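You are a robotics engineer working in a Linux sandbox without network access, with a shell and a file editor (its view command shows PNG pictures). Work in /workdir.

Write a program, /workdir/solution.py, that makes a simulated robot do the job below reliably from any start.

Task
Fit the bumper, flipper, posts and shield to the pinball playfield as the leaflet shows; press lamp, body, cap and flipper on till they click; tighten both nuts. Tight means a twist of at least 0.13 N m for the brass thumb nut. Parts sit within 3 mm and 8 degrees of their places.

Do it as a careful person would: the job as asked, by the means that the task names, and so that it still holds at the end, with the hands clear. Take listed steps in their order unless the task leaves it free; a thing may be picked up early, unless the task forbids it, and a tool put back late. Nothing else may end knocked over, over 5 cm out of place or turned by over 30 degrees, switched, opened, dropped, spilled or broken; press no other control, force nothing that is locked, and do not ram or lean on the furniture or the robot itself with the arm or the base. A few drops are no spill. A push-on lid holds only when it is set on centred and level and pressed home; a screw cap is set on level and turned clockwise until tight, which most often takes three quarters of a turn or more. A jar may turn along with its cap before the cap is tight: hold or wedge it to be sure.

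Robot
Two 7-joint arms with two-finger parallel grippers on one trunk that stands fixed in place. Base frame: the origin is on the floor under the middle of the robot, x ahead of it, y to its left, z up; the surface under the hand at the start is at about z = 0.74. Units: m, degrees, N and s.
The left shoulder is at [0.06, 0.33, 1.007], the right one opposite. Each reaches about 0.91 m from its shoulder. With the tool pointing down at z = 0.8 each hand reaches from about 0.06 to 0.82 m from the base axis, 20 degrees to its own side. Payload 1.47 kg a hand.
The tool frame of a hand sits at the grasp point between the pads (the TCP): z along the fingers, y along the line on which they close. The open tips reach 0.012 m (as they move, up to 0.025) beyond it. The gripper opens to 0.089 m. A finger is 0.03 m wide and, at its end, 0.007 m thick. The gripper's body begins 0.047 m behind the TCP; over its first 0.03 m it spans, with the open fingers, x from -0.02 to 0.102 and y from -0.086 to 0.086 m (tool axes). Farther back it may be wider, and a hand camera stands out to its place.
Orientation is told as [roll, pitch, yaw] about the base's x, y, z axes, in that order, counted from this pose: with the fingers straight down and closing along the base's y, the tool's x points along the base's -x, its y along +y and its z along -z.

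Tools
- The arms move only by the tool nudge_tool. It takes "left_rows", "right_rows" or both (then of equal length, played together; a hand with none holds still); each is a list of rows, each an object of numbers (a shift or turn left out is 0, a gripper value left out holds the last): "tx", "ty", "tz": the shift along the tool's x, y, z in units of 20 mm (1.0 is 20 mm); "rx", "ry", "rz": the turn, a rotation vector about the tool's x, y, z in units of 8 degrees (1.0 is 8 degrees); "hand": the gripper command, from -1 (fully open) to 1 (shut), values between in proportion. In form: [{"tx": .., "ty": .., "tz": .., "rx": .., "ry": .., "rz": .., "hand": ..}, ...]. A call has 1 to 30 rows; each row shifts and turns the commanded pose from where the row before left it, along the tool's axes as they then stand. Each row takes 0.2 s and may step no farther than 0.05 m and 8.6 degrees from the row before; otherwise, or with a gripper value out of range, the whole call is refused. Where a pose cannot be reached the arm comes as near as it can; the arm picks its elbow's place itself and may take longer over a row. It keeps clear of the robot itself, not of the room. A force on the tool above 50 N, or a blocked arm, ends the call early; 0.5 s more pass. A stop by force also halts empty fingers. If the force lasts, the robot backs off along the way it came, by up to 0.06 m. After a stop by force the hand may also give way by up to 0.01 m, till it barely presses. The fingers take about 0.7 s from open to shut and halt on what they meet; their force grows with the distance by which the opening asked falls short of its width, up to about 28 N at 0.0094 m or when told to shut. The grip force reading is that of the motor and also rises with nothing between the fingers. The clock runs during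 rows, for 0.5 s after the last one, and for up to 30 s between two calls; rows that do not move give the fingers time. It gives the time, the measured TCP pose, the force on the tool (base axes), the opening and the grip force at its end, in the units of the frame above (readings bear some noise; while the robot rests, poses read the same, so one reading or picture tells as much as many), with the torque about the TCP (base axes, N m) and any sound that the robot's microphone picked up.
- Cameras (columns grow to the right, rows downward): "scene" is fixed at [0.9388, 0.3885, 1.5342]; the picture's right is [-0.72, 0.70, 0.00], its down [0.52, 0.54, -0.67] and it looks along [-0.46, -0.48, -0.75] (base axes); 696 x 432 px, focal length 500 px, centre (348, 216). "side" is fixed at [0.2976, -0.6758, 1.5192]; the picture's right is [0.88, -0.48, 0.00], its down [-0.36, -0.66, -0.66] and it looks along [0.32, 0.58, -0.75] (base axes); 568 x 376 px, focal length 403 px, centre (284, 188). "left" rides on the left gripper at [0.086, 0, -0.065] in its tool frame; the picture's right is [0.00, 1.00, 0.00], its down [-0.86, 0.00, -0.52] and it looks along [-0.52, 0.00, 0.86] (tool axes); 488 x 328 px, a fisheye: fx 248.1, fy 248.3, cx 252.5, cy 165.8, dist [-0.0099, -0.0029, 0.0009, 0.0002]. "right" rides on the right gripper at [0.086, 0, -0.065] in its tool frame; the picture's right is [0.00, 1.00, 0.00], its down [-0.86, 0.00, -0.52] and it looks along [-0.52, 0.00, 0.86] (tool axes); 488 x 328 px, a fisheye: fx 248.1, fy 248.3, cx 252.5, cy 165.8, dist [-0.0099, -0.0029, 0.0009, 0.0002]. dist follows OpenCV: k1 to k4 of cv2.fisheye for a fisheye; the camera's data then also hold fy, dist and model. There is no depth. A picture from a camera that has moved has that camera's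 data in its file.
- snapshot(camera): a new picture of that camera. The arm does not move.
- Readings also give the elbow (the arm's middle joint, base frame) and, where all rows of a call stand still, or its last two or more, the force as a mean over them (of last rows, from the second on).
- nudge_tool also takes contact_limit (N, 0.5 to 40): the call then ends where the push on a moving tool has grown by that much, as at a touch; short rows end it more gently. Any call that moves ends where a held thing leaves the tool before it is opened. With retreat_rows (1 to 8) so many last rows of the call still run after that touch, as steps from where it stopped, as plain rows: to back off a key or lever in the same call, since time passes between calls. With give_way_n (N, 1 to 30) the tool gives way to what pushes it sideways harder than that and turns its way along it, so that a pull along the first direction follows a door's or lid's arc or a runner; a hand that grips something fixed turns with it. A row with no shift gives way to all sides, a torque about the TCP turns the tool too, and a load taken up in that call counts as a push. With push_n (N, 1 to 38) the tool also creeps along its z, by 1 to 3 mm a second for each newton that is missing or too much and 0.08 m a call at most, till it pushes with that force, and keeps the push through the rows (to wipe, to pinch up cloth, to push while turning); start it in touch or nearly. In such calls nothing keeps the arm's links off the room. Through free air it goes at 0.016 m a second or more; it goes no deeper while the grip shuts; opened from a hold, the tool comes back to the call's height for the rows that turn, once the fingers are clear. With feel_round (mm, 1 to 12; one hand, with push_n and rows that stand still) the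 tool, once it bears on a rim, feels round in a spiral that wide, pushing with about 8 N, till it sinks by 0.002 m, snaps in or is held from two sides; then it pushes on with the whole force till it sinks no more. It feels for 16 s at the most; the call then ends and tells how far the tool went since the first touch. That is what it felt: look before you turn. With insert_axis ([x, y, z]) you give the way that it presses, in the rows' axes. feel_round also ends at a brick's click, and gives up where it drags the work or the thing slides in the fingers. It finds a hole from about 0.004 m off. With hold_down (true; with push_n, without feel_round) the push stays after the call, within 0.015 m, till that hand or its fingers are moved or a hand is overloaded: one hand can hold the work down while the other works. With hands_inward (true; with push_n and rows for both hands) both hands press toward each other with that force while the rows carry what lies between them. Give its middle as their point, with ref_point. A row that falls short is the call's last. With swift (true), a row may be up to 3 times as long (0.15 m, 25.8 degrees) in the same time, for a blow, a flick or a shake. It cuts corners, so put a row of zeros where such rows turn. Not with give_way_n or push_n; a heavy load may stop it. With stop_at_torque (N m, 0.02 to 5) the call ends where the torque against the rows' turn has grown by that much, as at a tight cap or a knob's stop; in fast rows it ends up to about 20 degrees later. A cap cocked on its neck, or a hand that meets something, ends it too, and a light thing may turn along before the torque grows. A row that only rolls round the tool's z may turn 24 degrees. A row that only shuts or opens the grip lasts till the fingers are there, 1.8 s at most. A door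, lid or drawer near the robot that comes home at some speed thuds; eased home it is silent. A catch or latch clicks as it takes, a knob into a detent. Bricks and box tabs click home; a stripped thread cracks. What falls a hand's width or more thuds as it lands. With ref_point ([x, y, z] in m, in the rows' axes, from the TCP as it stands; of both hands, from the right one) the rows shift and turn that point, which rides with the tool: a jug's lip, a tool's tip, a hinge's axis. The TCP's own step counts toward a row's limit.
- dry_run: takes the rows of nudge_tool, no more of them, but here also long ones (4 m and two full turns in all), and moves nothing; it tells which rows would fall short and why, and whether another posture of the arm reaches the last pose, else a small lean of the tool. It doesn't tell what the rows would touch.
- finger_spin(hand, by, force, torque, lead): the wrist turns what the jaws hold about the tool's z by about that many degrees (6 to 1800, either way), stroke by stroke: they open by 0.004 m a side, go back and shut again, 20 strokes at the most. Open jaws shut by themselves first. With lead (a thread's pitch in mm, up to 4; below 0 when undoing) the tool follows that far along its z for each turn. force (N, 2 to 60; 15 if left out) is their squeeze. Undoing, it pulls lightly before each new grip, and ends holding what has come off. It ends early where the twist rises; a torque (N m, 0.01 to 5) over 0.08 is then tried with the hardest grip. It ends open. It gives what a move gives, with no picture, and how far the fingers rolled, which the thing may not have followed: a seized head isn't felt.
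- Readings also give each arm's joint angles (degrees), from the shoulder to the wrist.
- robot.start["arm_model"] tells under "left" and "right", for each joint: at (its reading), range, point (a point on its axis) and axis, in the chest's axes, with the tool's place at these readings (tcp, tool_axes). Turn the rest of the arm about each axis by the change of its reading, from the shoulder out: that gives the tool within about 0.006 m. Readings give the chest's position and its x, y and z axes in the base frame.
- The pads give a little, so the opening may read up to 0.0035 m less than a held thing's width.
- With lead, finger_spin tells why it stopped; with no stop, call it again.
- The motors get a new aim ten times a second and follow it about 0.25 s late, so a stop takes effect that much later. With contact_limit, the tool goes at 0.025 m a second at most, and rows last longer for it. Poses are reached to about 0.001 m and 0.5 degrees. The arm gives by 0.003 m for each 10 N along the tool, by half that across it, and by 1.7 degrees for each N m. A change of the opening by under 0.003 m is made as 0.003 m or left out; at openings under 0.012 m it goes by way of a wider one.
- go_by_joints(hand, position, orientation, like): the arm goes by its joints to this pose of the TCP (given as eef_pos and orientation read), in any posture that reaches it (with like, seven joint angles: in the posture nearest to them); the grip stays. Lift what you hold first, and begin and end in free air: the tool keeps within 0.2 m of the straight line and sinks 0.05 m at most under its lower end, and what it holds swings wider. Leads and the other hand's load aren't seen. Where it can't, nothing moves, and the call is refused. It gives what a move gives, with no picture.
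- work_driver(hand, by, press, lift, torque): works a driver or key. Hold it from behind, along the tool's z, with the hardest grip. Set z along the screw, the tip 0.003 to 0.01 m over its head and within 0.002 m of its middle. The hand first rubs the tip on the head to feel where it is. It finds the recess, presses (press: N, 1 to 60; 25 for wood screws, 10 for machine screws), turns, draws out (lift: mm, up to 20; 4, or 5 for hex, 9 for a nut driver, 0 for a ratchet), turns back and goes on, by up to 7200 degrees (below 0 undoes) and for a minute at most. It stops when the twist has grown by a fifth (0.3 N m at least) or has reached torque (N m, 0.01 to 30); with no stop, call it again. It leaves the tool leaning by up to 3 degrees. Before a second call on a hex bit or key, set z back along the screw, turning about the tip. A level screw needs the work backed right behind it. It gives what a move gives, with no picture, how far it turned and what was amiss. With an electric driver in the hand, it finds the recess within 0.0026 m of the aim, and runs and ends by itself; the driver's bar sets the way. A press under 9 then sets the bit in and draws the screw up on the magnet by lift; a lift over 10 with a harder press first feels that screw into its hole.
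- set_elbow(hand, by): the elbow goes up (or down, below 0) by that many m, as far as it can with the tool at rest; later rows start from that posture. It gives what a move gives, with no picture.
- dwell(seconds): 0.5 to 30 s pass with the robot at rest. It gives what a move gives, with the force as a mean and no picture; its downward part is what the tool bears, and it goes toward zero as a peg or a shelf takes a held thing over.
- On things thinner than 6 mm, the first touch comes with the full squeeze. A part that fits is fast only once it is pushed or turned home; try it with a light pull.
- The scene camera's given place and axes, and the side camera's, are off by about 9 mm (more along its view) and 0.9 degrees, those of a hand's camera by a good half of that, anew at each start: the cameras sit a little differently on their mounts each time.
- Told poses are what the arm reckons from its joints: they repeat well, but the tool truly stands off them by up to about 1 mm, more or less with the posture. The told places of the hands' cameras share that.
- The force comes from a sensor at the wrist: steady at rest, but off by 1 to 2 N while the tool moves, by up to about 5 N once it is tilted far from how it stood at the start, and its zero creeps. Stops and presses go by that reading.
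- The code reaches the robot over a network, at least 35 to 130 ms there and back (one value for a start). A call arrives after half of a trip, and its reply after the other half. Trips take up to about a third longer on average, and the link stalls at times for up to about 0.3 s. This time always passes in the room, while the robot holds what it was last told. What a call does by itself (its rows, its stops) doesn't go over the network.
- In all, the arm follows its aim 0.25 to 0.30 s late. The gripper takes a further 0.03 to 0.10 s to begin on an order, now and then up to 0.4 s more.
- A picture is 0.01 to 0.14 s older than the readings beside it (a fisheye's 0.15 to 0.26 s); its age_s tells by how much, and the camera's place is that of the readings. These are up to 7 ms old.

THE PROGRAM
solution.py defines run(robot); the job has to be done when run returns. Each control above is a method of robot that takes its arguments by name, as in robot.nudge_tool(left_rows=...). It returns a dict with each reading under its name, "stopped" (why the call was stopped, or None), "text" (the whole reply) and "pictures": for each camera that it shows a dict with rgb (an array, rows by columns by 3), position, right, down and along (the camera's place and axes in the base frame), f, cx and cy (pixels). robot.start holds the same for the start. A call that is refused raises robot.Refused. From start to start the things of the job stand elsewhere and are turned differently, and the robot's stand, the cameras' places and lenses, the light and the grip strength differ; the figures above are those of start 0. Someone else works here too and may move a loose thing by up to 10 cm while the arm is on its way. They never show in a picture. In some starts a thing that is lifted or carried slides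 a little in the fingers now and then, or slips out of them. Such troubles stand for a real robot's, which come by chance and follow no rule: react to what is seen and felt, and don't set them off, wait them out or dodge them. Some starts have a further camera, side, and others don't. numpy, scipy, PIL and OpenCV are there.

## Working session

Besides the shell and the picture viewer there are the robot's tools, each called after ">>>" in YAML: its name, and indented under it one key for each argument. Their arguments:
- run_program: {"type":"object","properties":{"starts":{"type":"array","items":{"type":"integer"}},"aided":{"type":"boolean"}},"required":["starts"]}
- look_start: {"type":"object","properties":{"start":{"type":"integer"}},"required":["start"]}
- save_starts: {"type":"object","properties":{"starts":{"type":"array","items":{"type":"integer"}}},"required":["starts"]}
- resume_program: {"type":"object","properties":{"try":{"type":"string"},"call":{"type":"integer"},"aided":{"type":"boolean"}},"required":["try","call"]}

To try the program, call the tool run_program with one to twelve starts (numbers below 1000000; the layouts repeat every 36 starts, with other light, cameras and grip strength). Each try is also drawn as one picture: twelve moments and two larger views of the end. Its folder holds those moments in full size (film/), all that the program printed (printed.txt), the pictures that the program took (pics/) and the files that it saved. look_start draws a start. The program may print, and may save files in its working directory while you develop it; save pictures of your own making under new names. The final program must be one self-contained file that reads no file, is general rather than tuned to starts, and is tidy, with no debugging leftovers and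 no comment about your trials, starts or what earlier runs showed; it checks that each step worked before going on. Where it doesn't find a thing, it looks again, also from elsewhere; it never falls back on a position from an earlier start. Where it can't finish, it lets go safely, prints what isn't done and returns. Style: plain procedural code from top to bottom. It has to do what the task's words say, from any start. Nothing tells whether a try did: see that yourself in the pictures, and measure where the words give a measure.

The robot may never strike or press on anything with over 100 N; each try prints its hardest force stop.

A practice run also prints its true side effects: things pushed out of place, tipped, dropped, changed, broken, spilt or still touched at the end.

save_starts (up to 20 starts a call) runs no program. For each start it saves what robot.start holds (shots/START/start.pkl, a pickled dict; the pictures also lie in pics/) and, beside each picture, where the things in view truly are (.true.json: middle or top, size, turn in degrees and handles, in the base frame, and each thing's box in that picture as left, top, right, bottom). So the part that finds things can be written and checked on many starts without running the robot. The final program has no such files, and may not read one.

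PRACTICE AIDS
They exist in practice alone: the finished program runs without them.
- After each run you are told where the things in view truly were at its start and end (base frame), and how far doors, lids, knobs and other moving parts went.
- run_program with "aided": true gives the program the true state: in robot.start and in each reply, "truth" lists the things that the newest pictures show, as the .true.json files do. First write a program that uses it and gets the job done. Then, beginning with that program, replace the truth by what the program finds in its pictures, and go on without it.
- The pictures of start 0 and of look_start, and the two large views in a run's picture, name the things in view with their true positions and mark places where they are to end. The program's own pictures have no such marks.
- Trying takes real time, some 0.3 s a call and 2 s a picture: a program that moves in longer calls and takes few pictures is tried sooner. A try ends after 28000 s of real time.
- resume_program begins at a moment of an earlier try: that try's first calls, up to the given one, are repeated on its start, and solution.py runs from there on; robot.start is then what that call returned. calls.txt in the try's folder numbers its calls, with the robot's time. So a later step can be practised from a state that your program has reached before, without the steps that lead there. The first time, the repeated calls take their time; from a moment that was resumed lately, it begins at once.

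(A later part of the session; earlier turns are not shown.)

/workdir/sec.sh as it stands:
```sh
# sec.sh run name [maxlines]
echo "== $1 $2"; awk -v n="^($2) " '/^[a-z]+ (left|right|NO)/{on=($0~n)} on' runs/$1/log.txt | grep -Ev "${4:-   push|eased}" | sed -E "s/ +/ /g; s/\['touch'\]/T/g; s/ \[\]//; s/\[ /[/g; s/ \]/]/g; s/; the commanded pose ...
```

```bash
cd /workdir && cat src/j_hand.py src/i_look.py
```

```text
# ---------------------------------------------------------------- touching and pushing

GRIP_PUSH = 20
MOST_PUSH = 41


def sink_to(job, arm, pose, heights):
    """Comes down over a pose by stages, each of which makes up for the sideways miss of the one before."""
    miss = np.zeros(2)
    for height in heights:
        if not glide(job, arm, shift(*-miss, height) @ pose, step=0.01):
            miss += 0.7 * (tool_now(job, arm) - pose)[:2, 3]
    return shift(*-miss) @ pose


def touch_down(job, arm, z):
    """Lowers the tool slowly toward a height; gives the reason if it was stopped."""
    return glide(job, arm, shift(z=z - arm.aim[2, 3]) @ arm.aim, 0.002, contact_limit=3)


def lift_to(job, arm, z):
    """Raises the tool to a height, also if what it holds slips on the way."""
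    for _ in range(3):
        if z > arm.aim[2, 3] + MM:
            glide(job, arm, shift(z=z - arm.aim[2, 3]) @ arm.aim)


def compliance(job, arm):
    """How far the tool gives way for each newton on it, by its own spring and by those of the joints."""
    (tool,), (places,), (axes,) = forward(arm, reading(job, arm, "joint angles")[None])
    levers = np.cross(axes, tool[:3, 3] - places)
    return (levers.T @ levers + 0.15 * (np.eye(3) + np.outer(tool[:3, 2], tool[:3, 2]))) * MM


def bear_down(job, arm, rest, push, over=None):
    """One step toward pushing straight down with a force, if asked over a place; gives the push.

    The rest is the force that is read in free air.
    """
    change = 0.9 * compliance(job, arm) @ (reading(job, arm, "force") - rest - push * UP)
    if over is not None:
        change[:2] += 0.7 * (over - reading(job, arm, "eef_pos")[:2])
    glide(job, arm, frame(change) @ arm.aim, 0.002)
    return (reading(job, arm, "force") - rest)[2]


def press(job, arm, over, most):
    """Pushes down over a place, ever harder and at last with a small circling, until there is a click.

    False if nothing clicked or stood against the push.
    """
    start, rest, pushes = tool_now(job, arm), reading(job, arm, "force"), [0.0]
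    eased = arm.aim
    circling = list(arc((0, 0), 2 * MM, 6)[0]) * (most == MOST_PUSH)
    for aside in [0.0] * int(most / 4 + 1) + circling:
        if job.clicked or np.linalg.norm((tool_now(job, arm) - start)[:3, 3]) > 4.5 * MM:
            break
        pushes.append(bear_down(job, arm, rest, min(pushes[-1] + 5, most), over + aside))
        st(job, arm, "push") #dev
    note("   pressed", round(max(pushes)), job.clicked) #dev
    glide(job, arm, eased, 0.003)
    st(job, arm, "eased") #dev
    return job.clicked or max(pushes) > 6


# ---------------------------------------------------------------- taking and setting down

def holding(job, arm):
    """Whether the part that was taken fills the fingers as it should."""
    return gripping(job, arm) and abs(gap_now(job, arm) - arm.held.hold.width) < 0.004


def take(job, plan):
    """Picks a part up as planned; False if it isn't there or doesn't stay in the fingers as it should."""
    arm, part, hold = plan.arm, plan.part, plan.hold
    above = raised(plan.start @ hold.tool)
    set_opening(job, arm, hold.opening)
    if not travel(job, arm, above, plan.relief):
        return False
    glide(job, arm, shift(z=0.045) @ plan.start @ hold.tool)
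    view = look(job, arm)
    score, part.pose = sight([view], part.name, [plan.start], 0.008, 0.001)
    note("   resight", round(score, 2), untwist(inverse(plan.start) @ part.pose).round(1)) #dev
    keep(job, "pre", view, part) #dev
    if score > KINDS[part.name].least + (-0.1 if hold.rough or job.misses else 0.1):
        thin = np.ptp(part_points(part)[:, 2]) < 6 * MM
        tool = shift(z=-1.2 * MM * thin) @ part.pose @ hold.tool
        glide(job, arm, sink_to(job, arm, tool, (0.03,)), 0.004, contact_limit=5)
        if job.state["stopped"]: st(job, arm, "down") #dev
        set_opening(job, arm, 0)
        part.hold, part.in_hand, part.down = hold, inverse(tool_now(job, arm)) @ part.pose, -arm.aim[2, :3]
        part.in_hand[1, 3] -= apply(part.in_hand, hold.point)[1]
        arm.held = part
        if not (gripping(job, arm) if hold.rough else holding(job, arm)):
            st(job, arm, "grip") #dev
            let_go(job, arm)
    lift_to(job, arm, above[2, 3])
    return holding(job, arm)


def let_go(job, arm):
    if gripping(job, arm):
        set_opening(job, arm, gap_now(job, arm) + arm.held.hold.opening - arm.held.hold.width)
    arm.held = None


def set_down(job, plan, pose):
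    """Lowers the held part toward a pose on the table until it touches."""
    arm, tool = plan.arm, pose @ plan.hold.tool
    lift_to(job, arm, CARRY_Z)
    if travel(job, arm, raised(tool), plan.relief):
        glide(job, arm, shift(z=0.04) @ tool)
    for _ in range(2):
        if gripping(job, arm):
            touch_down(job, arm, tool[2, 3] - 0.008)
    st(job, arm, "set down") #dev


def see_in_hand(job, arm, view, disturbed):
    """Finds how the held part sits in the fingers and gives the fit's score.

    It may have slid down between them or have turned, the more likely so if it has touched something.
    """
    part, shape = arm.held, SHAPES[arm.held.name]
    mounted(view, arm.mount, fingers=False)
    pose = view.tool @ part.in_hand
    about = upright(*apply(pose, part.hold.point), heading(view.tool[:, 1]) + 90)
    long = KINDS[part.name].period > 0
    pitches = (0, 4, -4, 8, -8, 12, -12)[:7 if disturbed else 3]
    turns = itertools.product((0,), pitches, (0, 3, -3)) if long else [(0, 0, 0)]
    ways = ((-UP, 9), (UP, 4), (view.tool[:3, :3] @ part.down, 4))
    slides = np.vstack([(0, 0, 0)] + [np.outer(np.arange(1.5, most, 0.5), way) for way, most in ways]) * MM
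    lengths = np.linalg.norm(slides, axis=1) / MM
    guesses = []
    for angles in turns:
        guess = about @ twist((0, 0, 0, *angles)) @ inverse(about) @ pose
        doubts = 0.04 * (lengths > 0) + 0.01 * lengths + (0.004 if disturbed else 0.012) * np.linalg.norm(angles)
        scores = edge_scores(view, shape, guess, slides) - doubts
        guesses.append((scores.max(), doubts[scores.argmax()], frame(slides[scores.argmax()]), guess))
    slack = (1, 0.6, 0.4, 1, 2, 2) if long else (0.5, 0.3, 0.3, 0.3, 0.5, 0.3)
    fits = [(doubt, *fit_shape([view], shape, slide @ guess, slack, slide @ about))
            for _, doubt, slide, guess in guesses[:1] + sorted(guesses[1:], key=lambda guess: -guess[0])[:3]]
    _, score, fitted = max(fits, key=lambda fit: fit[1] - fit[0])
    note("   inhand", round(score, 2), untwist(inverse(about) @ fitted @ inverse(pose) @ about).round(1), true_offset(job, part.name, pose, about)) #dev
    part.pose, part.in_hand = fitted, inverse(view.tool) @ fitted
    keep(job, "hov", view, part, nominal=pose, about=about) #dev
    return score


def feel_way(job, arm, rest):
    """Frees a held part that has caught on its pin: by a light push, or else by feeling round."""
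    caught = tool_now(job, arm)[2, 3]
    for push in (4, 6):
        bear_down(job, arm, rest, push)
    st(job, arm, "shove") #dev
    if tool_now(job, arm)[2, 3] > caught - 2 * MM and not job.clicked:
        nudge(job, arm, [{}] * 3, push_n=6, feel_round=3, insert_axis=(-UP @ arm.aim[:3, :3]).tolist())
        st(job, arm, "feel") #dev
    for _ in range(5):
        if np.linalg.norm(reading(job, arm, "force") - rest) > 1.2:
            bear_down(job, arm, rest, 0.3)
    arm.aim = tool_now(job, arm)


def thread_on(job, arm, step, tool):
    """Lowers the held part along its pin toward the tool pose at its seat; False if it stays caught."""
    sink_to(job, arm, tool, step.rise + np.array((0.007, 0.003)))
    enough = step.drop + np.clip((step.rise - step.drop) / 3, 1.6 * MM, 3 * MM)
    rest = reading(job, arm, "force")
    for felt in range(3):
        if felt:
            feel_way(job, arm, rest)
        touch_down(job, arm, tool[2, 3] + max(step.drop - 0.001, 0) - 0.002)
        st(job, arm, "touch") #dev
        left = (tool_now(job, arm) - tool)[:3, 3]
        if job.clicked or not holding(job, arm) or left[2] < enough:
            return job.clicked or holding(job, arm) and np.linalg.norm(left[:2]) < 7.5 * MM
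    return False


def set_on(job, plan, step):
    """Brings the held part over its pin, threads it on and presses it if it has to click; False if it isn't on."""
    arm, part = plan.arm, plan.part
    seat = shift(z=-step.drop) @ inverse(job.board) @ plan.goal
    if not travel(job, arm, raised(plan.goal @ plan.hold.tool), plan.relief):
        return False
    for attempt in range(3):
        hover = shift(z=max(step.rise + 0.01, 0.025)) @ job.board @ seat @ inverse(part.in_hand)
        glide(job, arm, hover)
        view = look(job, arm)
        seen = follow_board(job, view)
        if not seen:
            lift_to(job, arm, CARRY_Z)
            seen = follow_board(job, look(job, arm))
        if not seen or not holding(job, arm):
            return False
        score = see_in_hand(job, arm, view, attempt > 0)
        if score < 0.8 * KINDS[part.name].least:
            return False
        on = thread_on(job, arm, step, job.board @ seat @ inverse(part.in_hand))
        if on and step.click:
            on = press(job, arm, tool_now(job, arm)[:2, 3], GRIP_PUSH)
        elif on and KINDS[part.name].period:
            on = see_in_hand(job, arm, look(job, arm), True) > 0.5 * score and tilt_of(part.pose) < 10
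        if on or not gripping(job, arm):
            return on
        lift_to(job, arm, hover[2, 3])
    return False


# ---------------------------------------------------------------- pressing home and tightening

NUT_PITCH = 0.85 * MM
NUT_TORQUES = (0.08, 0.2, 0.3, 0.3)


def come_over(job, arm, tool, opening):
    """Brings the empty hand over a tool pose at the playfield; gives that pose after a fresh look, or None."""
    local = inverse(job.board) @ tool
    if not travel(job, arm, raised(tool), make_relief(job)):
        return None
    set_opening(job, arm, opening)
    glide(job, arm, shift(z=0.03) @ tool)
    follow_board(job, look(job, arm))
    return job.board @ local


def press_home(job, step):
    """Presses a part on its pin with the fingertips till it clicks; False if they don't find it there."""
    opening = 0.036 if step.name == "body" else 0.0
    top = apply(step.part.pose, (0, 0, SHAPES[step.name].points[:, 2].max() + MM))
    angles = np.array(list(itertools.product(range(0, 360, 15), (0, 12, 24, 36))))
    tools = np.array([tool_pose(top, azimuth, tilt) @ shift(0.0145 * (tilt > 0), 0, -tip_reach(opening))
                      for azimuth, tilt in angles])
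    arm, tool = easiest(job, make_relief(job, step.part), shift(z=0.005) @ tools, opening,
                        angles[:, 1] / 6 + failed_before(job, tools) / 3)
    tool = arm and come_over(job, arm, shift(z=-0.005) @ tool, opening)
    if tool is None:
        return False
    job.misses.append(tool)
    sink_to(job, arm, tool, (0.014, 0.009))
    there = touch_down(job, arm, tool[2, 3] - 0.005) and tool_now(job, arm)[2, 3] - tool[2, 3] < 0.003
    st(job, arm, "top") #dev
    if there:
        press(job, arm, tool[:2, 3], MOST_PUSH)
    lift_to(job, arm, CARRY_Z)
    step.done = job.clicked
    return there or job.clicked


def screwed(pose, axis, angle, depth=0.0):
    """A pose turned clockwise round an upright axis and lowered."""
    return frame(axis) @ upright(0, 0, -depth, -angle) @ frame(-axis) @ pose


def screw(job, arm, axis, angle, depth, pace, **options):
    """Turns the hand clockwise round an upright axis, by a pace a row, while it sinks; gives the angle that it went."""
    count = min(int(abs(angle) / pace - 1e-6) + 1, 30)
    row = rows_between(arm.aim, screwed(arm.aim, axis, angle / count, depth / count), 1, 90)
    aim = screwed(arm.aim, axis, angle, depth)
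    arm.aim = tool_now(job, arm) if nudge(job, arm, row * count, swift=bool(abs(angle) / count > 8.5), **options) else aim
    return angle - (heading(arm.aim[:, 1]) - heading(aim[:, 1]) + 60) % 360 + 60


def plan_strokes(job, nut):
    """The arm, the hold, the first tool pose and the angle for long and upright strokes on a nut, or None."""
    relief, best = make_relief(job, nut), None
    for hold, arm in itertools.product(holds_of(nut), job.arms.values()):
        least = hold.cost + (180 - tilt_of(hold.tool)) / 5
        if best and least + 1.5 > best.cost:
            continue
        tools = np.array([screwed(nut.pose @ hold.tool, nut.pose[:3, 3], yaw) for yaw in range(0, 360, 8)])
        costs = efforts(arm, relief, tools, hand_points(hold.width, hold.opening))
        for count in (30, 24, 18, 12, 8, 4):
            worst = least + 40 / count + maximum_filter1d(costs, count + 1, mode="wrap") / 2
            if worst.min() < (best.cost if best else np.inf):
                best = SimpleNamespace(cost=worst.min(), arm=arm, hold=hold, tool=tools[worst.argmin() - count // 2],
                                       angle=8 * count)
    return best


def tighten(job, step):
    """Runs a nut down its stud stroke by stroke and twists it tight; False if the fingers don't find it there."""
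    plan = plan_strokes(job, step.part)
    run = step.drop - 0.7 * MM
    top = plan and come_over(job, plan.arm, shift(z=run) @ plan.tool, plan.hold.opening)
    if top is None:
        return False
    arm, axis = plan.arm, step.part.pose[:3, 3]
    pace = 80 / max(180 - tilt_of(top), 4)
    note("   strokes", arm.name, plan.angle, round(180 - tilt_of(top)), plan.hold.opening) #dev
    depth = reached = 0.0
    torques, there = list(NUT_TORQUES), True
    glide(job, arm, top, 0.004, contact_limit=5)
    while there and torques and depth < 1.5 * step.drop:
        home_in(job, arm, screwed(top, axis, 0, min(depth, run)))
        set_opening(job, arm, 0)
        there = abs(gap_now(job, arm) - plan.hold.width) < 0.003
        if reached:
            stroke = screw(job, arm, axis, min(plan.angle, 45), 0.0, min(pace, 3), stop_at_torque=torques[0])
        else:
            sink = plan.angle / 360 * NUT_PITCH
            stroke = screw(job, arm, axis, plan.angle, sink * (depth < step.drop),
                           pace if depth + sink < 0.8 * step.drop else min(pace, 8), stop_at_torque=torques[0])
            depth += max(stroke, min(plan.angle, 60)) / 360 * NUT_PITCH
        st(job, arm, f"stroke {depth / NUT_PITCH:.2f} {stroke:.0f} {torques[0]}") #dev
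        if job.state["stopped"] and depth > 0.6 * step.drop:
            reached = torques.pop(0)
        elif reached >= NUT_TORQUES[1]:
            torques.pop(0)
        else:
            reached, torques = 0.0, list(NUT_TORQUES)
        set_opening(job, arm, plan.hold.opening)
        if torques:
            screw(job, arm, axis, -stroke, 0.0, min(2 * pace, 20))
    note(f"   tight {reached} turns {depth / NUT_PITCH:.2f}") #dev
    lift_to(job, arm, CARRY_Z)
    step.done = there and reached >= NUT_TORQUES[1]
    return there


# ---------------------------------------------------------------- looking round

def find_board(job):
    """A first rough pose of the playfield, from the pictures at hand or else from over the table."""
    pictures = job.robot.start["pictures"]
    job.board, score = max((match_print(make_view(pictures[hand])) for hand in HANDS), key=lambda match: match[1])
    for arm, y in itertools.product(job.arms.values(), (0.1, 0.35)):
        pose = tool_pose((0.5, y * arm.side, HIGH_Z), 0, 31)
        if score < 0.35 and travel(job, arm, pose, make_relief(job)):
            job.board, score = max((job.board, score), match_print(look(job, arm)), key=lambda match: match[1])
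    note("board", score) #dev
    return score > 0.25


def calibrate(job, arm):
    """Finds where a hand's camera truly sits by viewing the print from several sides; gives the views."""
    centre = job.board[:3, 3]
    outward = unit((centre - arm.shoulder) * (1, 1, 0))
    relief = make_relief(job)
    views = []
    for tilts, spins, distance in (((5, 15, 25, 35), (-90, 0, 90), 0.13), ((35, 45, 55), (90, 0, -90), 0.15)):
        poses = np.array([tool_pose(centre, heading(outward), tilt) @ shift(z=-distance) for tilt in tilts])
        pose = poses[solve_joints(arm, frame(0.02 * outward) @ poses)[1].argmax()]
        views += [look(job, arm) for spin in spins if travel(job, arm, pose @ turn("z", spin), relief)]
    tracks = [locate_print(view, job.board) for view in views]
    good = [(view, track) for view, track in zip(views, tracks) if track.share > 0.4]
    if len(good) >= 3:
        arm.mount, board = fit_mount(*zip(*good))
        job.board = upright(*board[:3, 3], heading(board[:, 0]))
    note("calib", arm.name, len(good), untwist(arm.mount).round(1)) #dev
    return [mounted(view, arm.mount) for view in views]


def sweep_table(job, arm, aside=0.0):
    """Views of the table round the playfield, as far as it lies on an arm's side."""
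    relief = make_relief(job)
    lanes = [y for y in job.board[1, 3] + aside + np.array((-0.32, -0.11, 0.11, 0.32)) if y * arm.side > 0]
    poses = [tool_pose((0.42, y, 0.93), 0, 31) for y in lanes] + [tool_pose((0.66, y, 0.93), 0, 40) for y in lanes[::-1]]
    return [look(job, arm) for pose in poses if travel(job, arm, pose, relief)]


def survey(job):
    """Calibrates both cameras and maps the table with all that lies on it."""
    views = []
    for arm in job.arms.values():
        set_opening(job, arm, 0)
        views += calibrate(job, arm) + sweep_table(job, arm)
    for view in views: keep(job, "survey", view) #dev
    job.leaflets = find_leaflets(job, views)
    job.table = find_table(job, views)
    for name in KINDS:
        doubtful = accept(job, spot_parts(job, views, name, False), caution=1.0 if name == "ring" else 0.0)
        accept(job, look_closer(job, name, [middle_of(part) for part in doubtful], False))
    job.clutter = find_clutter(job, views)


def look_at(job, point):
    """Close views of a point from two sides on which nothing hides it."""
    relief = make_relief(job)
    angles = np.array(list(itertools.product(range(0, 360, 30), (5, 20, 35, 50))))
    tools = np.array([tool_pose(point, *pair) for pair in angles]) @ frame(-apply(CAMERA_IN_TOOL, (0, -0.04, 0.22)))
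    rays = unit(apply(tools, CAMERA_IN_TOOL[None, :3, 3]) - point) * np.arange(0.03, 0.2, 0.003)[:, None]
    extra = angles[:, 1] / 40 + 6 / (1 + margin(relief, point + rays))
    views = []
    for _ in range(2):
        arm, tool = easiest(job, relief, tools, 0.0, extra)
        if arm is not None and travel(job, arm, tool, relief):
            if gap_now(job, arm) > 0.002:
                set_opening(job, arm, 0)
            views.append(look(job, arm))
            keep(job, "close", views[-1]) #dev
            extra = extra + 3 * np.maximum(1 - abs(wrap(angles[:, 0] - heading(tool[:, 0]))) / 120, 0)
            if off_board(job.board, point) < 0:
                follow_board(job, views[-1])
    return views


def look_closer(job, name, places, astray=True):
    """Looks for the missing parts of a kind at some places in turn; gives the sights that stay doubtful."""
    doubtful = []
    for place in places[:3]:
        if missing(job, name):
            doubtful = accept(job, doubtful + spot_parts(job, look_at(job, place), name, astray), caution=0.15)
    return doubtful


def find_again(job, name, places):
    """Looks for missing parts first where they may be and then all over the table."""
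    doubtful = look_closer(job, name, places)
    doubtful += look_closer(job, name, [middle_of(part) for part in doubtful[:1]])
    for aside in (0.0, -0.07):
        if missing(job, name):
            views = []
            for arm in job.arms.values():
                set_opening(job, arm, 0)
                views += sweep_table(job, arm, aside)
            for view in views: keep(job, "again", view) #dev
            likely = accept(job, spot_parts(job, views, name, True), caution=1.0)
            doubtful = accept(job, doubtful + look_closer(job, name, [middle_of(part) for part in likely]))


def forget(job, part):
    job.parts = [other for other in job.parts if other is not part]


def follow_board(job, view):
    """Brings the playfield's pose up to date from a view; False if too little of its print shows."""
    view = SimpleNamespace(**{**vars(view), "clear": view.clear.copy()})
    held = job.arms[view.hand].held
    covers = [part_points(step.part) for step in job.steps if step.part]
    for points in covers + ([apply(view.tool @ held.in_hand, SHAPES[held.name].points)] if held else []):
        cv2.fillConvexPoly(view.clear, cv2.convexHull(np.int32(project(view, points).round())), 0)
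    reaches, slack = (8, 5, 3, 2), (4, 4, 0.3, 0.05, 0.05, 1.5)
    track = track_print(view, job.board, reaches, slack)
    for near in (job.board, None):
        if track.share < 0.4:
            track = max(track, track_print(view, match_print(view, near)[0], reaches, slack), key=lambda fit: fit.count)
    note("   board", track.count, round(track.share, 2), untwist(inverse(job.board) @ track.pose).round(1)) #dev
    seen = track.count > 25 and track.share > 0.3
    if seen:
        job.board = upright(*track.pose[:3, 3], heading(track.pose[:, 0]))
        for step in job.steps:
            if step.part is not None:
                step.part.pose = job.board @ step.seat
    return seen


def on_seat(job, step, views):
    """Whether some views show a step's part on its pin; the ring may lean in its holes."""
    seat = job.board @ step.seat
    others = [(PINS, job.board)] + [(SHAPES[other.name], other.part.pose) for other in job.steps if other.done]
    pivot = frame(seat[:3, 3]) @ shift(z=0.008) @ frame(rotation=seat[:3, :3])
    score = 0.0
    for height, lean in itertools.product(np.arange(0, 1.2 * step.drop + MM, 1.5 * MM), (0, 7, -7)):
        if views and (lean == 0 or step.name == "ring"):
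            pose = shift(z=height) @ pivot @ turn("x", lean) @ inverse(pivot) @ seat
            shape = screened(SHAPES[step.name], pose, others)
            _, pose = fit_shape(views, shape, pose, (0.5, 0.5, 0.5, 1, 1, 1.5), pose)
            score = max(score, likeness(views, shape, pose))
    note("   seated", round(score, 2), true_offset(job, step.name, seat, seat)) #dev
    return score > (0.06 if step.click else 0.25)
```

```bash
cd /workdir && cat src/e_shapes.py src/b_arm.py
```

```text
# ---------------------------------------------------------------- the shapes of the parts

HOLES_MM = np.array(STUDS_MM) - np.mean(STUDS_MM, 0)


def loft(outline, *profile):
    """A surface swept round an outline, as facets and the edges between them.

    The profile lists (offset, height) in millimetres with the outside to its right;
    an offset of None is the outline's middle, and a word names the paint from there on.
    """
    points, normals = outline
    hoops, paints, paint = [], [], None
    for item in profile:
        if isinstance(item, str):
            paint = item
            continue
        hoop = lifted(0 * points + points.mean(0) if item[0] is None else points + item[0] * normals, item[1])
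        count = int(np.linalg.norm(hoop - hoops[-1], axis=1).max() / 3) + 1 if hoops else 0
        hoops += list(np.linspace(hoops[-1], hoop, count + 1)[1:]) if hoops else [hoop]
        paints += [paint] * count
    corners = np.array(hoops) * MM
    round_steps = np.roll(corners, -1, 1) - corners
    middles = corners + round_steps / 2
    widths, lengths = (round_steps[1:] + round_steps[:-1]) / 2, np.diff(middles, axis=0)
    facing = unit(np.cross(widths, lengths)).reshape(-1, 3)
    paints = np.repeat(paints, len(points))
    index = np.arange(len(facing)).reshape(-1, len(points))
    pairs = np.r_[np.c_[index[:-1].ravel(), index[1:].ravel()], np.c_[np.roll(index, 1, 1).ravel(), index.ravel()]]
    first, second = pairs.T
    return SimpleNamespace(
        centres=((middles[1:] + middles[:-1]) / 2).reshape(-1, 3), normals=facing, paints=paints,
        widths=widths.reshape(-1, 3), lengths=lengths.reshape(-1, 3),
        points=np.r_[middles[1:-1], (corners[1:] + corners[:-1]) / 2].reshape(-1, 3),
        tangents=np.r_[round_steps[1:-1], np.diff(corners, axis=0)].reshape(-1, 3), sides=facing[pairs],
        sharp=((facing[first] * facing[second]).sum(1) < 0.72) | (paints[first] != paints[second]))


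def lathe(count, *profile, at=(0, 0)):
    return loft(arc(at, 0, count), *profile)


def joined(*shapes):
    return SimpleNamespace(**{key: np.concatenate([vars(shape)[key] for shape in shapes]) for key in vars(shapes[0])})


def ring_shape():
    pieces = [lathe(48, "steel", (17, 38.6), (17, 37.1), (28, 41.2), (28, 44.2), (17, 40.1), (17, 38.6))]
    for side in (-1, 1):
        ear = rounded_outline(side * np.array([(36.8, 3.7), (28, 3.7), (28, -3.7), (36.8, -3.7)]), (0.1,) * 4, 3)
        pieces.append(loft(ear, "steel", (None, 41.5), (0, 41.5), (0, 44), (None, 44)))
        pieces.append(lathe(10, "steel", (0, 0), (1.3, 0.4), (2.2, 2), (2.2, 41.5), at=(side * 33, 0)))
    return joined(*pieces)


def shield_shape():
    plate = loft(rounded_outline(HOLES_MM, (10, 10, 10), 2.5), "orange", (None, 0), (0, 0), (0, 3), (None, 3))
    holes = [lathe(14, "orange", (3.5, 3), (3, 3), "dark", (3, 0), "orange", (3.5, 0), at=hole) for hole in HOLES_MM]
    tips = arc((0, 0), 1, 10)[0] * np.tile((12.7, 5), 5)[:, None]
    star = np.linspace(tips, np.roll(tips, -1, 0), 3, endpoint=False, axis=1).reshape(-1, 2)
    return joined(plate, *holes, loft((star, unit(star)), "orange", (0.5, 3.1), (0, 3.1), "white", (None, 3.1)))


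SHAPES = {
    "spring": lathe(32, "steel", (9.1, 4), (9.1, 1.3), (9.35, 0.75), (9.9, 0.5), (10.45, 0.75), (10.7, 1.3),
                    (10.7, 7.7), (10.45, 8.25), (9.9, 8.5), (9.35, 8.25), (9.1, 7.7), (9.1, 4)),
    "skirt": lathe(48, "yellow", (8.7, 7), (13, 7), (25, 0), (27, 0), (27, 1), (13, 10), (13, 17), (8.7, 17), (8.7, 7),
                   (9, 7)),
    "ring": ring_shape(),
    "lamp": lathe(20, "brass", (0, 0), (3, 0), (3.7, 0.3), (4, 1), (4, 9.2), "amber", (6.4, 11.7), (6.4, 21),
                  (5.5, 23.5), (3.2, 25.3), (0, 26)),
    "body": lathe(48, "white", (8.5, 8), (8.5, 0), (13, 0), (13, 10), (24.1, 15.8), (24.1, 31), (21.6, 31),
                  (21.6, 16), (7.1, 12.8), (7.1, 8)),
    "cap": lathe(48, "red", (0, 12), (18, 12), (18, 0), (21, 0), (21, 5.5), (27.8, 5.5), (27.8, 14.6), (23, 18.4),
                 (15, 20.1), "white", (8.9, 20.1), "blue", (0, 20.1)),
    "flipper": joined(
        loft(rounded_outline(((0, 0), (58, 0)), (10.5, 5), 2.5), "white", (None, 0), (0, 0), (0, 3.2),
             "red", (1.4, 4.2), (2, 6), (2, 12.4), (1.4, 14.2), (0, 15.2),
             "white", (0, 19.8), (-0.6, 21.4), (-2, 22), (None, 22)),
        lathe(14, "dark", (2.9, -0.1), (3.4, -0.1), "white", (3.9, -0.1))),
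    "post": lathe(24, "green", (3, 0), (7.6, 0), (7, 11.5), "steel", (8.1, 12.2), (8.6, 13.6), (8.1, 15), (6.7, 15.7),
                  "green", (6.5, 24), (3, 24), "dark", (3, 20)),
    "shield": shield_shape(),
    "nut": lathe(32, "dark", (2.3, 3), (2.3, 0), "brass", (6, 0), (6, 4), (10, 4), (10, 13), (2.3, 13), "dark", (2.3, 10)),
}
PINS = joined(
    lathe(24, "white", (8, 0), (8, 21), "brass", (6.3, 21), (6.3, 33), (4.45, 33), (4.45, 25), at=BUMPER_MM),
    lathe(12, "steel", (3.2, 1), (3.2, 17), (0, 17), at=SHAFT_MM),
    *(lathe(10, "steel", (2, 0), (2, top), (0, top), at=stud) for stud, top in zip(STUDS_MM, (30, 36, 36))))
LEAFLET = loft(rounded_outline(((0, -210), (297, -210), (297, 210), (0, 210)), (0.1,) * 4, 8),
               "white", (0, -1), (0, 0), (-2, 0))
LEAFLET_SLOPE = turn("y", -63.2)


def screened(shape, pose, others):
    """The shape with the facets of other placed shapes added, which then hide some of it."""
    shape = SimpleNamespace(**vars(shape))
    for other, place in others:
        local = inverse(pose) @ place
        shape.centres = np.r_[shape.centres, apply(local, other.centres)]
        for key in ("normals", "widths", "lengths"):
            vars(shape)[key] = np.r_[vars(shape)[key], vars(other)[key] @ local[:3, :3].T]
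    return shape


def seen_edges(shape, eye):
    """Which edges of a shape show as outline or crease from a point in the shape's frame."""
    rays = unit(eye - shape.points)
    front = np.einsum("esk,ek->es", shape.sides, rays) > 0
    chosen = np.flatnonzero((front[:, 0] != front[:, 1]) | (shape.sharp & front.any(1)))
    return chosen[~hidden(shape, shape.points[chosen], eye)]


def hidden(shape, points, eye):
    """Which points the shape covers as seen from the eye."""
    facets = ((eye - shape.centres) * shape.normals).sum(1) > 0
    centres, normals = shape.centres[facets], shape.normals[facets]
    rays = unit(eye - points)
    depth = ((centres * normals).sum(1) - points @ normals.T) / np.maximum(rays @ normals.T, 1e-6)
    hit = depth > 1.5 * MM
    for side in (shape.widths[facets], shape.lengths[facets]):
        hit &= abs(points @ side.T + depth * (rays @ side.T) - (centres * side).sum(1)) < 0.52 * (side ** 2).sum(1)
    return hit.any(1)


def outline_in(view, shape, pose):
    """The edges of a placed shape in a view: points in the shape's frame, pixels, directions and weights."""
    chosen = seen_edges(shape, apply(inverse(pose), view.pose[:3, 3]))
    points = shape.points[chosen]
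    pixels = project(view, apply(pose, points))
    runs = project(view, apply(pose, points + shape.tangents[chosen])) - pixels
    return points, pixels, unit(runs), np.linalg.norm(runs, axis=1)


# ---------------------------------------------------------------- fitting shapes to pictures

def grain(view):
    """For each pixel the doubled angle of its edge, as a vector that fades where there is only noise."""
    if view.grain is None:
        smooth = cv2.GaussianBlur(view.rgb, (0, 0), 0.7)
        dx, dy = (cv2.Scharr(smooth, -1, i, 1 - i, scale=1 / 32) for i in (1, 0))
        xx, xy, yy = (dx * dx).sum(-1), (dx * dy).sum(-1), (dy * dy).sum(-1)
        floor = 15 + 4 * np.median((xx + yy)[view.clear > 0])
        view.grain = np.dstack([yy - xx, -2 * xy]) * (view.clear / (xx + yy + floor))[..., None]
    return view.grain


def edge_scores(view, shape, pose, offsets=np.zeros((1, 3))):
    """How well the picture's edges follow the shape's, for each of some shifts of it; 1 is best."""
    points, _, along, weights = outline_in(view, shape, pose)
    doubled = np.c_[along[:, 0] ** 2 - along[:, 1] ** 2, 2 * along.prod(1)] * (weights / (weights.sum() + 1e-9))[:, None]
    return np.einsum("nek,ek->n", sample(grain(view), project(view, apply(pose, points) + offsets[:, None])), doubled)


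def search_shape(views, shape, poses, span, step):
    """The best level shift of each of some poses, as (score, pose) with the best first."""
    offsets = plane_grid((-span, -span), (span + step / 2,) * 2, step).reshape(-1, 3)
    offsets = offsets[np.linalg.norm(offsets, axis=1) <= span + step / 2]
    found = []
    for pose in poses:
        scores = np.mean([edge_scores(view, shape, pose, offsets) for view in views], 0)
        found.append((scores.max(), frame(offsets[scores.argmax()]) @ pose))
    return sorted(found, key=lambda item: -item[0])


def find_shape_edges(view, shape, pose, reach):
    """The picture's edges next to those of the placed shape."""
    points, pixels, along, weights = outline_in(view, shape, pose)
    across = along[:, ::-1] * (-1, 1)
    offsets = np.arange(-reach - 2, reach + 2.01, 0.25)
    line = pixels[:, None] + offsets[:, None] * across[:, None]
    colours = sample(view.rgb, line[:, :, None] + np.arange(-1, 2)[:, None] * along[:, None, None]).mean(2)
    response = np.linalg.norm(4 * gaussian_filter1d(colours, 2.4, axis=1, order=1), axis=2)[:, 8:-8]
    offsets = offsets[9:-9]
    before, top, after = response[:, :-2], response[:, 1:-1], response[:, 2:]
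    appeal = (top >= before) * (top >= after) * top / (top + 15) / (1 + (offsets / reach) ** 2 * 3)
    best = np.arange(len(points)), appeal.argmax(1)
    offset = offsets[best[1]] + 0.125 * (before - after)[best] / np.minimum((before - 2 * top + after)[best], -1e-6)
    trust = (appeal[best] > 0) * top[best] ** 2 / (top[best] ** 2 + 100) * (sample(view.clear, line).min(1) > 0.9)
    found = pixels + offset[:, None] * across
    beside = abs(found @ along.T - (pixels * along).sum(1)) < weights / 2 + 0.2
    nearer = abs(found @ across.T - (pixels * across).sum(1)) < abs(offset)[:, None] - 0.3
    trust *= ~(beside & nearer & (abs(along @ along.T) > 0.9)).any(1)
    return points, found, across, np.sqrt(trust * np.minimum(weights, 4) / 4)


def fit_shape(views, shape, pose, slack, about):
    """Refines a pose; slack tells how far it may be off along and round the axes of the frame about."""
    local = inverse(about) @ pose
    x = np.zeros(6)
    for reach in (3, 2, 1.5):
        edges = [find_shape_edges(view, shape, about @ twist(x) @ local, reach) for view in views]

        def costs(x):
            moved = about @ twist(x) @ local
            terms = [x / slack]
            for view, (points, pixels, across, weights) in zip(views, edges):
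                misses = ((project(view, apply(moved, points)) - pixels) * across).sum(1)
                terms.append(weights * soften(misses * 3 / reach))
            return np.concatenate(terms)

        x = least_squares(costs, x, method="lm", max_nfev=70).x
    pose = about @ twist(x) @ local
    return np.mean([edge_scores(view, shape, pose)[0] for view in views]), pose


# ---------------------------------------------------------------- kinematics

TOOL_DOWN = np.diag([-1.0, 1.0, -1.0, 1.0])
CAMERA_IN_TOOL = shift(0.0864, 0, -0.064) @ turn("y", -31.1) @ turn("z", 90)
FULL_OPENING = 0.0885


def make_arm(start, hand):
    model = {key: np.array(value, float) for key, value in start["arm_model"][hand].items()}
    chest = np.array(start["chest position"])
    return SimpleNamespace(
        name=hand, side=1 if hand == "left" else -1, at=model["at"], limits=model["range"],
        points=model["point"] + chest, axes=unit(model["axis"]), shoulder=model["point"][0] + chest,
        home=frame(model["tcp"] + chest, Rotation.from_matrix(model["tool_axes"].T).as_matrix()),
        mount=np.eye(4), aim=None, held=None)


def forward(arm, joints):
    """Tool poses, joint places and joint axes for a stack of joint angles."""
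    angles = np.radians(joints - arm.at)[..., None, None]
    cross = np.cross(np.eye(3), arm.axes[:, None])
    links = np.zeros((len(joints), 7, 4, 4))
    links[..., :3, :3] = np.sin(angles) * cross + (1 - np.cos(angles)) * (cross @ cross)
    links[..., :3, 3:] = -links[..., :3, :3] @ arm.points[..., None]
    carried = np.stack(list(itertools.accumulate(np.swapaxes(links + np.eye(4), 0, 1), np.matmul)), 1)
    places = carried[..., :3, :3] @ arm.points[..., None] + carried[..., :3, 3:]
    return carried[:, 6] @ arm.home, places[..., 0], (carried[..., :3, :3] @ arm.axes[..., None])[..., 0]


def solve_joints(arm, poses, seed=None):
    """Elbow-up joint angles for a stack of tool poses, and which poses they reach."""
    if seed is None:
        wrist = poses[:, :3, 3] - 0.25 * poses[:, :3, 2] - arm.shoulder
        joints = np.tile([0.0, 15, 0, 115, 0, 70, 0], (len(poses), 1))
        joints[:, 0] = -arm.side * heading(wrist.T)
        rest = np.swapaxes(forward(arm, joints)[0], 1, 2)[:, :3, :3] @ poses[:, :3, :3]
        joints[:, 6] = -arm.side * heading((rest[:, 0, 0] + rest[:, 1, 1], rest[:, 1, 0] - rest[:, 0, 1]))
    else:
        joints = np.array(np.broadcast_to(seed, (len(poses), 7)), float)
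    freedom = np.array([1, 1, 0.5, 1, 1, 1, 1])
    for _ in range(25):
        tool, places, axes = forward(arm, joints)
        spin = Rotation.from_matrix(poses[:, :3, :3] @ np.swapaxes(tool[:, :3, :3], 1, 2)).as_rotvec()
        error = np.c_[poses[:, :3, 3] - tool[:, :3, 3], 0.2 * spin]
        if abs(error).max() < 1e-5:
            break
        rates = np.concatenate([np.cross(axes, tool[:, None, :3, 3] - places), 0.2 * axes], 2) * freedom[:, None]
        pull = np.linalg.solve(np.swapaxes(rates, 1, 2) @ rates + 1e-4 * np.eye(6), error[..., None])
        step = np.degrees((rates @ pull)[..., 0] * freedom)
        joints += step * np.minimum(1, 20 / (abs(step).max(1, keepdims=True) + 1e-9))
        if seed is None:
            joints[:, 6] = wrap(joints[:, 6])
        joints = np.clip(joints, arm.limits[:, 0] + 3, arm.limits[:, 1] - 3)
    return joints, np.linalg.norm(error, axis=1) < 0.0005


def tool_pose(position, azimuth, tilt=0.0, spin=0.0):
    """A hand with its camera toward the azimuth, its fingers swung that way by tilt, then rolled by spin."""
    return upright(*position, azimuth) @ turn("y", -tilt) @ turn("x", 180) @ turn("z", spin)


def tip_reach(opening):
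    """How far the fingertips stand beyond the tool point at an opening."""
    return np.interp(opening / MM, (0, 15, 30, 45, 60, 75, 89), (24.4, 25.1, 24.8, 23.4, 20.9, 17.2, 12)) * MM


def hand_boxes(opening):
    """The hand as boxes (low corner, high corner) in the tool frame; the first eight are its fingers."""
    pad, tip = opening / 2 / MM, tip_reach(opening) / MM
    finger = np.array([[(-15, pad, tip - 7), (15, pad + 7, tip)],
                       [(-15, pad, tip - 40), (15, pad + 14, tip - 7)],
                       [(-15, pad + 2, tip - 55), (15, pad + 24, tip - 40)],
                       [(-12, pad + 2, -80), (12, min(pad + 47, 86), tip - 54)]])
    body = [[(-30, -54, -190), (38, 54, -45)], [(-56, -17, -120), (-30, 17, -82)], [(38, -15, -125), (106, 15, -55)]]
    return np.sort(np.concatenate([finger, finger * (1, -1, 1), body]), 1) * MM


def box_points(low, high, step):
    """Points all over the faces of a box."""
    lines = [np.linspace(a, b, int((b - a) / step) + 2) for a, b in zip(low, high)]
    points = np.stack(np.meshgrid(*lines), -1).reshape(-1, 3)
    return points[((points == low) | (points == high)).any(1)]


# ---------------------------------------------------------------- moving

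def reading(job, arm, name):
    return np.array(job.state[f"{arm.name}_{name}"], float)


def gap_now(job, arm):
    return float(reading(job, arm, "opening"))


def gripping(job, arm):
    """Whether the part that was taken is still between the fingers."""
    return arm.held is not None and gap_now(job, arm) > 0.0015


def tool_now(job, arm):
    return shift(*reading(job, arm, "eef_pos")) @ turn("xyz", reading(job, arm, "orientation")) @ TOOL_DOWN


def rows_between(start, end, step, turn_step=8.0):
    """Rows for nudge_tool along a straight line with an even turn."""
    change = untwist(inverse(start) @ end)
    count = int(max(np.linalg.norm(change[:3]) * MM / step, np.linalg.norm(change[3:]) / turn_step) - 1e-6) + 1
    rows = []
    for i in range(count):
        ahead = change[:3] @ twist(change * i / count)[:3, :3]
        rows.append(dict(zip(("tx", "ty", "tz", "rx", "ry", "rz"),
                             map(float, np.r_[ahead / 20, change[3:] / 8] / count))))
    return rows


def call(job, control, **arguments):
    """Uses one of the robot's controls and listens for a click; gives the reason if it was stopped."""
    job.state = {**job.state, **getattr(job.robot, control)(**arguments)}
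    job.settled = control in ("dwell", "snapshot")
    job.clicked |= "snap" in job.state["text"].partition("heard:")[2].partition("\n")[0]
    heard(job) #dev
    return job.state["stopped"]


def nudge(job, arm, rows, **options):
    return call(job, "nudge_tool", **{f"{arm.name}_rows": rows}, **options)


def glide(job, arm, pose, step=0.02, **options):
    """Moves the tool straight to a pose; gives the reason if it was stopped."""
    rows = rows_between(arm.aim, pose, step)
    stopped = None
    while rows and not stopped:
        stopped = nudge(job, arm, rows[:30], **options)
        rows = rows[30:]
    arm.aim = tool_now(job, arm) if stopped else pose
    return stopped


def swing(job, arm, joints, pose=None):
    """Goes to a posture, and if given its exact pose, in hops on which the hand strays little; False if it fails."""
    start = reading(job, arm, "joint angles")
    path = apply(forward(arm, np.linspace(start, joints, 21))[0], [(0, 0, 0), CAMERA_IN_TOOL[:3, 3]])
    bulge = path - np.linspace(path[0], path[-1], 21)
    hops = max(np.sqrt(np.linalg.norm(bulge[:, 0], axis=1).max() / 0.13), np.sqrt(abs(bulge[..., 2].min()) / 0.02),
               abs(joints - start)[4:6].max() / 60, abs(joints - start)[6] / 125)
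    postures = np.linspace(start, joints, int(hops) + 2)[1:]
    poses = forward(arm, postures)[0]
    if pose is not None:
        poses[-1] = pose
    for posture, aim in zip(postures, poses):
        angles = Rotation.from_matrix((aim @ TOOL_DOWN)[:3, :3]).as_euler("xyz", degrees=True)
        try:
            stopped = call(job, "go_by_joints", hand=arm.name, position=aim[:3, 3].tolist(),
                           orientation=angles.tolist(), like=posture.tolist())
        except job.robot.Refused:
            note("   refused", reading(job, arm, "joint angles").round(), posture.round()) #dev
            return False
        if stopped:
            call(job, "dwell", seconds=0.5)
            arm.aim = tool_now(job, arm)
            return False
        if abs(reading(job, arm, "joint angles") - posture).max() > 25: note("   posture", reading(job, arm, "joint angles").round(), posture.round()) #dev
        arm.aim = aim
    return True


def home_in(job, arm, pose):
    """Makes up for what the tool, in free air, misses a pose by."""
    for _ in range(2):
        if abs(untwist(inverse(pose) @ tool_now(job, arm))).max() > 0.5:
            glide(job, arm, pose @ inverse(tool_now(job, arm)) @ arm.aim)
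    arm.aim = pose


def set_opening(job, arm, width):
    nudge(job, arm, [{"hand": float(np.clip(1 - 2 * (width + 0.0005) / 0.089, -1, 1))}])


def look(job, arm):
    """A picture from a hand at rest, with the camera's corrected place."""
    if not job.settled:
        call(job, "dwell", seconds=0.5)
    call(job, "snapshot", camera=arm.name)
    view = make_view(job.state["pictures"][arm.name])
    view.hand, view.tool, view.opening = arm.name, tool_now(job, arm), gap_now(job, arm)
    return mounted(view, arm.mount)


def mounted(view, mount, fingers=True):
    """Gives a hand's view its camera's true place and blanks the lens's rim and the hand itself."""
    view.pose = view.told @ mount
    covered = cv2.morphologyEx(np.uint8(view.rgb.max(-1) < 14), cv2.MORPH_OPEN, np.ones((9, 9)))
    covered[:, 80:-80] = 0
    covered = cv2.dilate(covered, np.ones((7, 7)))
    covered[302:] = 1
    for low, high in hand_boxes(view.opening)[:8 * fingers]:
        pixels = project(view, apply(view.tool, box_points(low, high, 0.02)))
        cv2.fillConvexPoly(covered, cv2.convexHull(np.int32(pixels.round())), 1)
    view.clear, view.grain = np.float32(1 - covered), None
    return view
```

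```bash
cd /workdir && sh sec.sh 022_start32 "skirt" 40; ls runs/022_start32 | head -50; cat t41.py; cat t42.py; sed -n 1,60p src/f_find.py
```

```text
== 022_start32 skirt
skirt left direct c3.4 w26/40 az-45 t10 > az-37 t10 tilt 0>0 t 187.5 n 103
 resight 0.85 [-0. -0.1 0. -0.1 0. 0.]
 !! 113 ['heard: thud', 'stopped (left hand): the held thing left the tool
 MISS True 0.0
 found skirt 0.93 [0.652 0.22 0.75] 180 true [-0. -1. 0.6] tilt 180
skirt left STAGE rough c1.2 w54/68 az-10 t-0 > az-30 t-0 tilt 180>180 t 214.5 n 121
 resight 0.9 [0.1 0. -0. -0. 0. 0.]
 set down [175.5 -131.5 -17.3] F [0.1 -0.3 0.4] op 0.0534 T
 found skirt 0.95 [0.477 0.143 0.75] 180 
skirt right STAGE rough c1.2 w54/68 az70 t-0 > az90 t0 tilt 180>180 t 259.0 n 145
 resight 0.92 [-0.2 -0.3 -0.1 -0. -0. 0.]
 set down [175.7 -132.6 -18.6] F [0.1 -0.2 0.2] op 0.0534 T
 found skirt 0.95 [0.478 0.143 0.75] 180 true [-0.6 0.4 0.5] tilt 180
skirt right STAGE rough c1.2 w54/68 az70 t-0 > az90 t0 tilt 180>180 t 307.9 n 171
 resight 0.92 [-0.3 -0.1 -0. -0. -0. 0.]
 set down [175.8 -132.5 -17.4] F [-0.2 -0.1 0.4] op 0.0538 T
 found skirt 0.95 [0.477 0.143 0.75] 180 
skirt right STAGE rough c1.2 w54/68 az70 t-0 > az90 t-0 tilt 180>180 t 352.3 n 196
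 resight 0.91 [-0.2 -0. -0.1 -0. -0. 0.]
 set down [175.9 -132.9 -17.5] F [0. -0.3 0.7] op 0.0534 T
 found skirt 0.94 [0.477 0.143 0.75] 180 
skirt right STAGE rough c1.2 w54/68 az70 t-0 > az90 t-0 tilt 180>180 t 397.3 n 221
 resight 0.91 [-0. -0.1 -0. -0. -0. 0.]
 set down [175.7 -132.3 -17.6] F [-0.1 0. 0.] op 0.0526 T
 found skirt 0.95 [0.477 0.143 0.75] 180 
skirt right STAGE rough c1.2 w54/68 az70 t-0 > az90 t-0 tilt 180>180 t 444.0 n 246
 resight 0.91 [0. 0.1 -0.1 -0. -0. 0.]
 set down [175.5 -132.7 -17.4] F [-0.1 -0.4 0.3] op 0.053 T
 found skirt 0.94 [0.477 0.143 0.75] 180 true [-0.5 0.5 0.4] tilt 180
skirt right STAGE rough c1.2 w54/68 az70 t-0 > az90 t0 tilt 180>180 t 488.6 n 271
 resight 0.91 [-0. 0. -0.1 -0.1 -0. 0.]
 set down [175.8 -132.3 -17.4] F [0. -0.3 0.2] op 0.0534 T
 found skirt 0.94 [0.477 0.143 0.75] 180 true [-0.2 0.2 0.4] tilt 180
skirt right STAGE rough c1.2 w54/68 az70 t-0 > az90 t0 tilt 180>180 t 533.2 n 296
 resight 0.92 [-0. 0. -0. -0. -0. 0.]
 set down [175.7 -132.3 -17.5] F [0. -0.1 0.3] op 0.0534 T
 found skirt 0.95 [0.477 0.144 0.75] 180 true [-0.4 0.5 0.5] tilt 180
skirt right STAGE rough c1.2 w54/68 az70 t-0 > az90 t-0 tilt 180>180 t 577.8 n 321
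 resight 0.92 [0.1 -0. -0. -0. -0. 0.]
 set down [175.9 -132.6 -17.5] F [-0.3 -0.5 0.5] op 0.053 T
001__survey.pkl
002__survey.pkl
003__survey.pkl
004__survey.pkl
005__survey.pkl
006__survey.pkl
007__survey.pkl
008__survey.pkl
009__survey.pkl
010__survey.pkl
011__survey.pkl
012__survey.pkl
013__survey.pkl
014__survey.pkl
015__survey.pkl
016__survey.pkl
017__survey.pkl
018__survey.pkl
019__survey.pkl
020__survey.pkl
021__close.pkl
022__close.pkl
023_spring_pre.pkl
024_spring_hov.pkl
025_spring_post.pkl
026_skirt_pre.pkl
027__close.pkl
028__close.pkl
029_skirt_pre.pkl
030__close.pkl
031__close.pkl
032_skirt_pre.pkl
033__close.pkl
034__close.pkl
035_skirt_pre.pkl
036__close.pkl
037__close.pkl
038_skirt_pre.pkl
039__close.pkl
040__close.pkl
041_skirt_pre.pkl
042__close.pkl
043__close.pkl
044_skirt_pre.pkl
045__close.pkl
046__close.pkl
047_skirt_pre.pkl
048__close.pkl
049__close.pkl
050_skirt_pre.pkl
from dev import *
def desc(pl):
    if pl is None: return 'NONE'
    f=lambda a:f"az{heading(a[:,0]):.0f} t{np.degrees(np.arcsin(a[2,0])):.0f} r{np.degrees(np.arcsin(a[2,1])):.0f}"
    return f"{'direct' if pl.direct else 'rough' if pl.hold.rough else 'stage'} {pl.arm.name[0]} c{pl.cost:.1f} w{pl.hold.width*1e3:.0f}/{pl.hold.opening*1e3:.0f} skew{(heading(pl.start[:,0])-heading((pl.start@pl.hold.tool)[:,1])+45)%90-45:.0f} {f(pl.start@pl.hold.tool)} -> {f(pl.goal@pl.hold.tool)} tilt {tilt_of(pl.goal):.0f}"
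if __name__=='__main__':
  for a in sys.argv[1:]:
    run,name=a.split(':'); job,step=offline(run,name); t=time.time()
    print(a,desc(plan_step(job,step,loose_parts(job,name))),f'{time.time()-t:.0f}s',flush=True)
from dev import *
run,name=sys.argv[1].split(':'); job,step=offline(run,name); part=loose_parts(job,name)[0]
relief=make_relief(job,part); goal=job.board@step.seat
print(job.arms['left'].limits.T)
for hold in holds_of(part):
  if hold.opening-hold.width>0.01: continue
  for arm in job.arms.values():
    P=hand_points(hold.width,hold.opening)
    e=efforts(arm,relief,(part.pose@hold.tool)[None],P)[0]
    if np.isfinite(e):
        t=goal@hold.tool; q,ok=solve_joints(arm,np.array([t,raised(t)]))
        print(arm.name,f"az{heading(t[:,0]):.0f} t{np.degrees(np.arcsin(t[2,0])):.0f}",round(e,1),ok,q[0].round(),margin(relief,apply(t[None],P)))


# ---------------------------------------------------------------- colours

# Ranges of hue, saturation and brightness; a paint may have two.
PAINTS = {
    "wood": [(24, 40, 0.17, 0.56, 70, 300)],
    "yellow": [(41, 66, 0.15, 2, 60, 300)],
    "amber": [(23, 37, 0.56, 2, 110, 300)],
    "orange": [(14, 30, 0.56, 2, 90, 300), (14, 25.5, 0.15, 2, 140, 300)],
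    "brass": [(30, 64, 0.56, 2, 30, 300), (39, 64, 0.15, 2, 60, 300)],
    "red": [(-20, 13, 0.25, 2, 40, 300)],
    "green": [(95, 175, 0.2, 2, 20, 300)],
    "blue": [(200, 245, 0.15, 2, 40, 300)],
    "white": [(-99, 400, -1, 0.2, 70, 300)],
    "dark": [(-99, 400, -1, 2, -20, 110)],
}


def paint_map(view, paint):
    """How well each pixel matches a paint, from 0 to 1; steel is what is paler than the wood round it."""
    if paint not in view.paints:
        hue, saturation, brightness = cv2.split(cv2.cvtColor(cv2.GaussianBlur(view.rgb, (0, 0), 0.8), cv2.COLOR_RGB2HSV))
        if paint == "steel":
            match = within(saturation / wood_level(view, saturation), -1, 0.68, 0.25)
            match = cv2.morphologyEx(match, cv2.MORPH_TOPHAT, np.ones((45, 45)))
        else:
            hue = (hue + 60) % 360 - 60
            match = np.max([within(hue, *limits[:2], 3) * within(saturation, *limits[2:4], 0.08)
                            * within(brightness, *limits[4:], 20) for limits in PAINTS[paint]], 0)
        view.paints[paint] = np.uint8(255 * match)
    return view.paints[paint] / np.float32(255)


def within(values, low, high, softness):
    return np.clip(np.minimum(values - low, high - values) / softness + 0.5, 0, 1)


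def wood_level(view, values):
    """What an image's values are on the bare table round each pixel."""
    wood = paint_map(view, "wood") + 1e-4

    def spread(image):
        small = cv2.resize(image, None, fx=0.125, fy=0.125, interpolation=cv2.INTER_AREA)
        return cv2.resize(cv2.GaussianBlur(small, (0, 0), 4), image.shape[::-1]) + 0.02 * image.mean()

    return spread(values * wood) / spread(wood) + 1e-3


def against_wood(view):
    """The logarithm of each pixel's colour over that of the bare table round it."""
    return np.dstack([np.log(channel / wood_level(view, channel)) for channel in cv2.split(view.rgb + 8)])


def paint_share(view, shape, pose):
    """The share of a placed shape's visible surface that shows its own paint."""
    eye = apply(inverse(pose), view.pose[:3, 3])
    areas = (np.cross(shape.widths, shape.lengths) * unit(eye - shape.centres)).sum(1)
    facets = np.flatnonzero(areas[:len(shape.paints)] > 0)[::3]
    facets = facets[~hidden(shape, shape.centres[facets], eye)]
```

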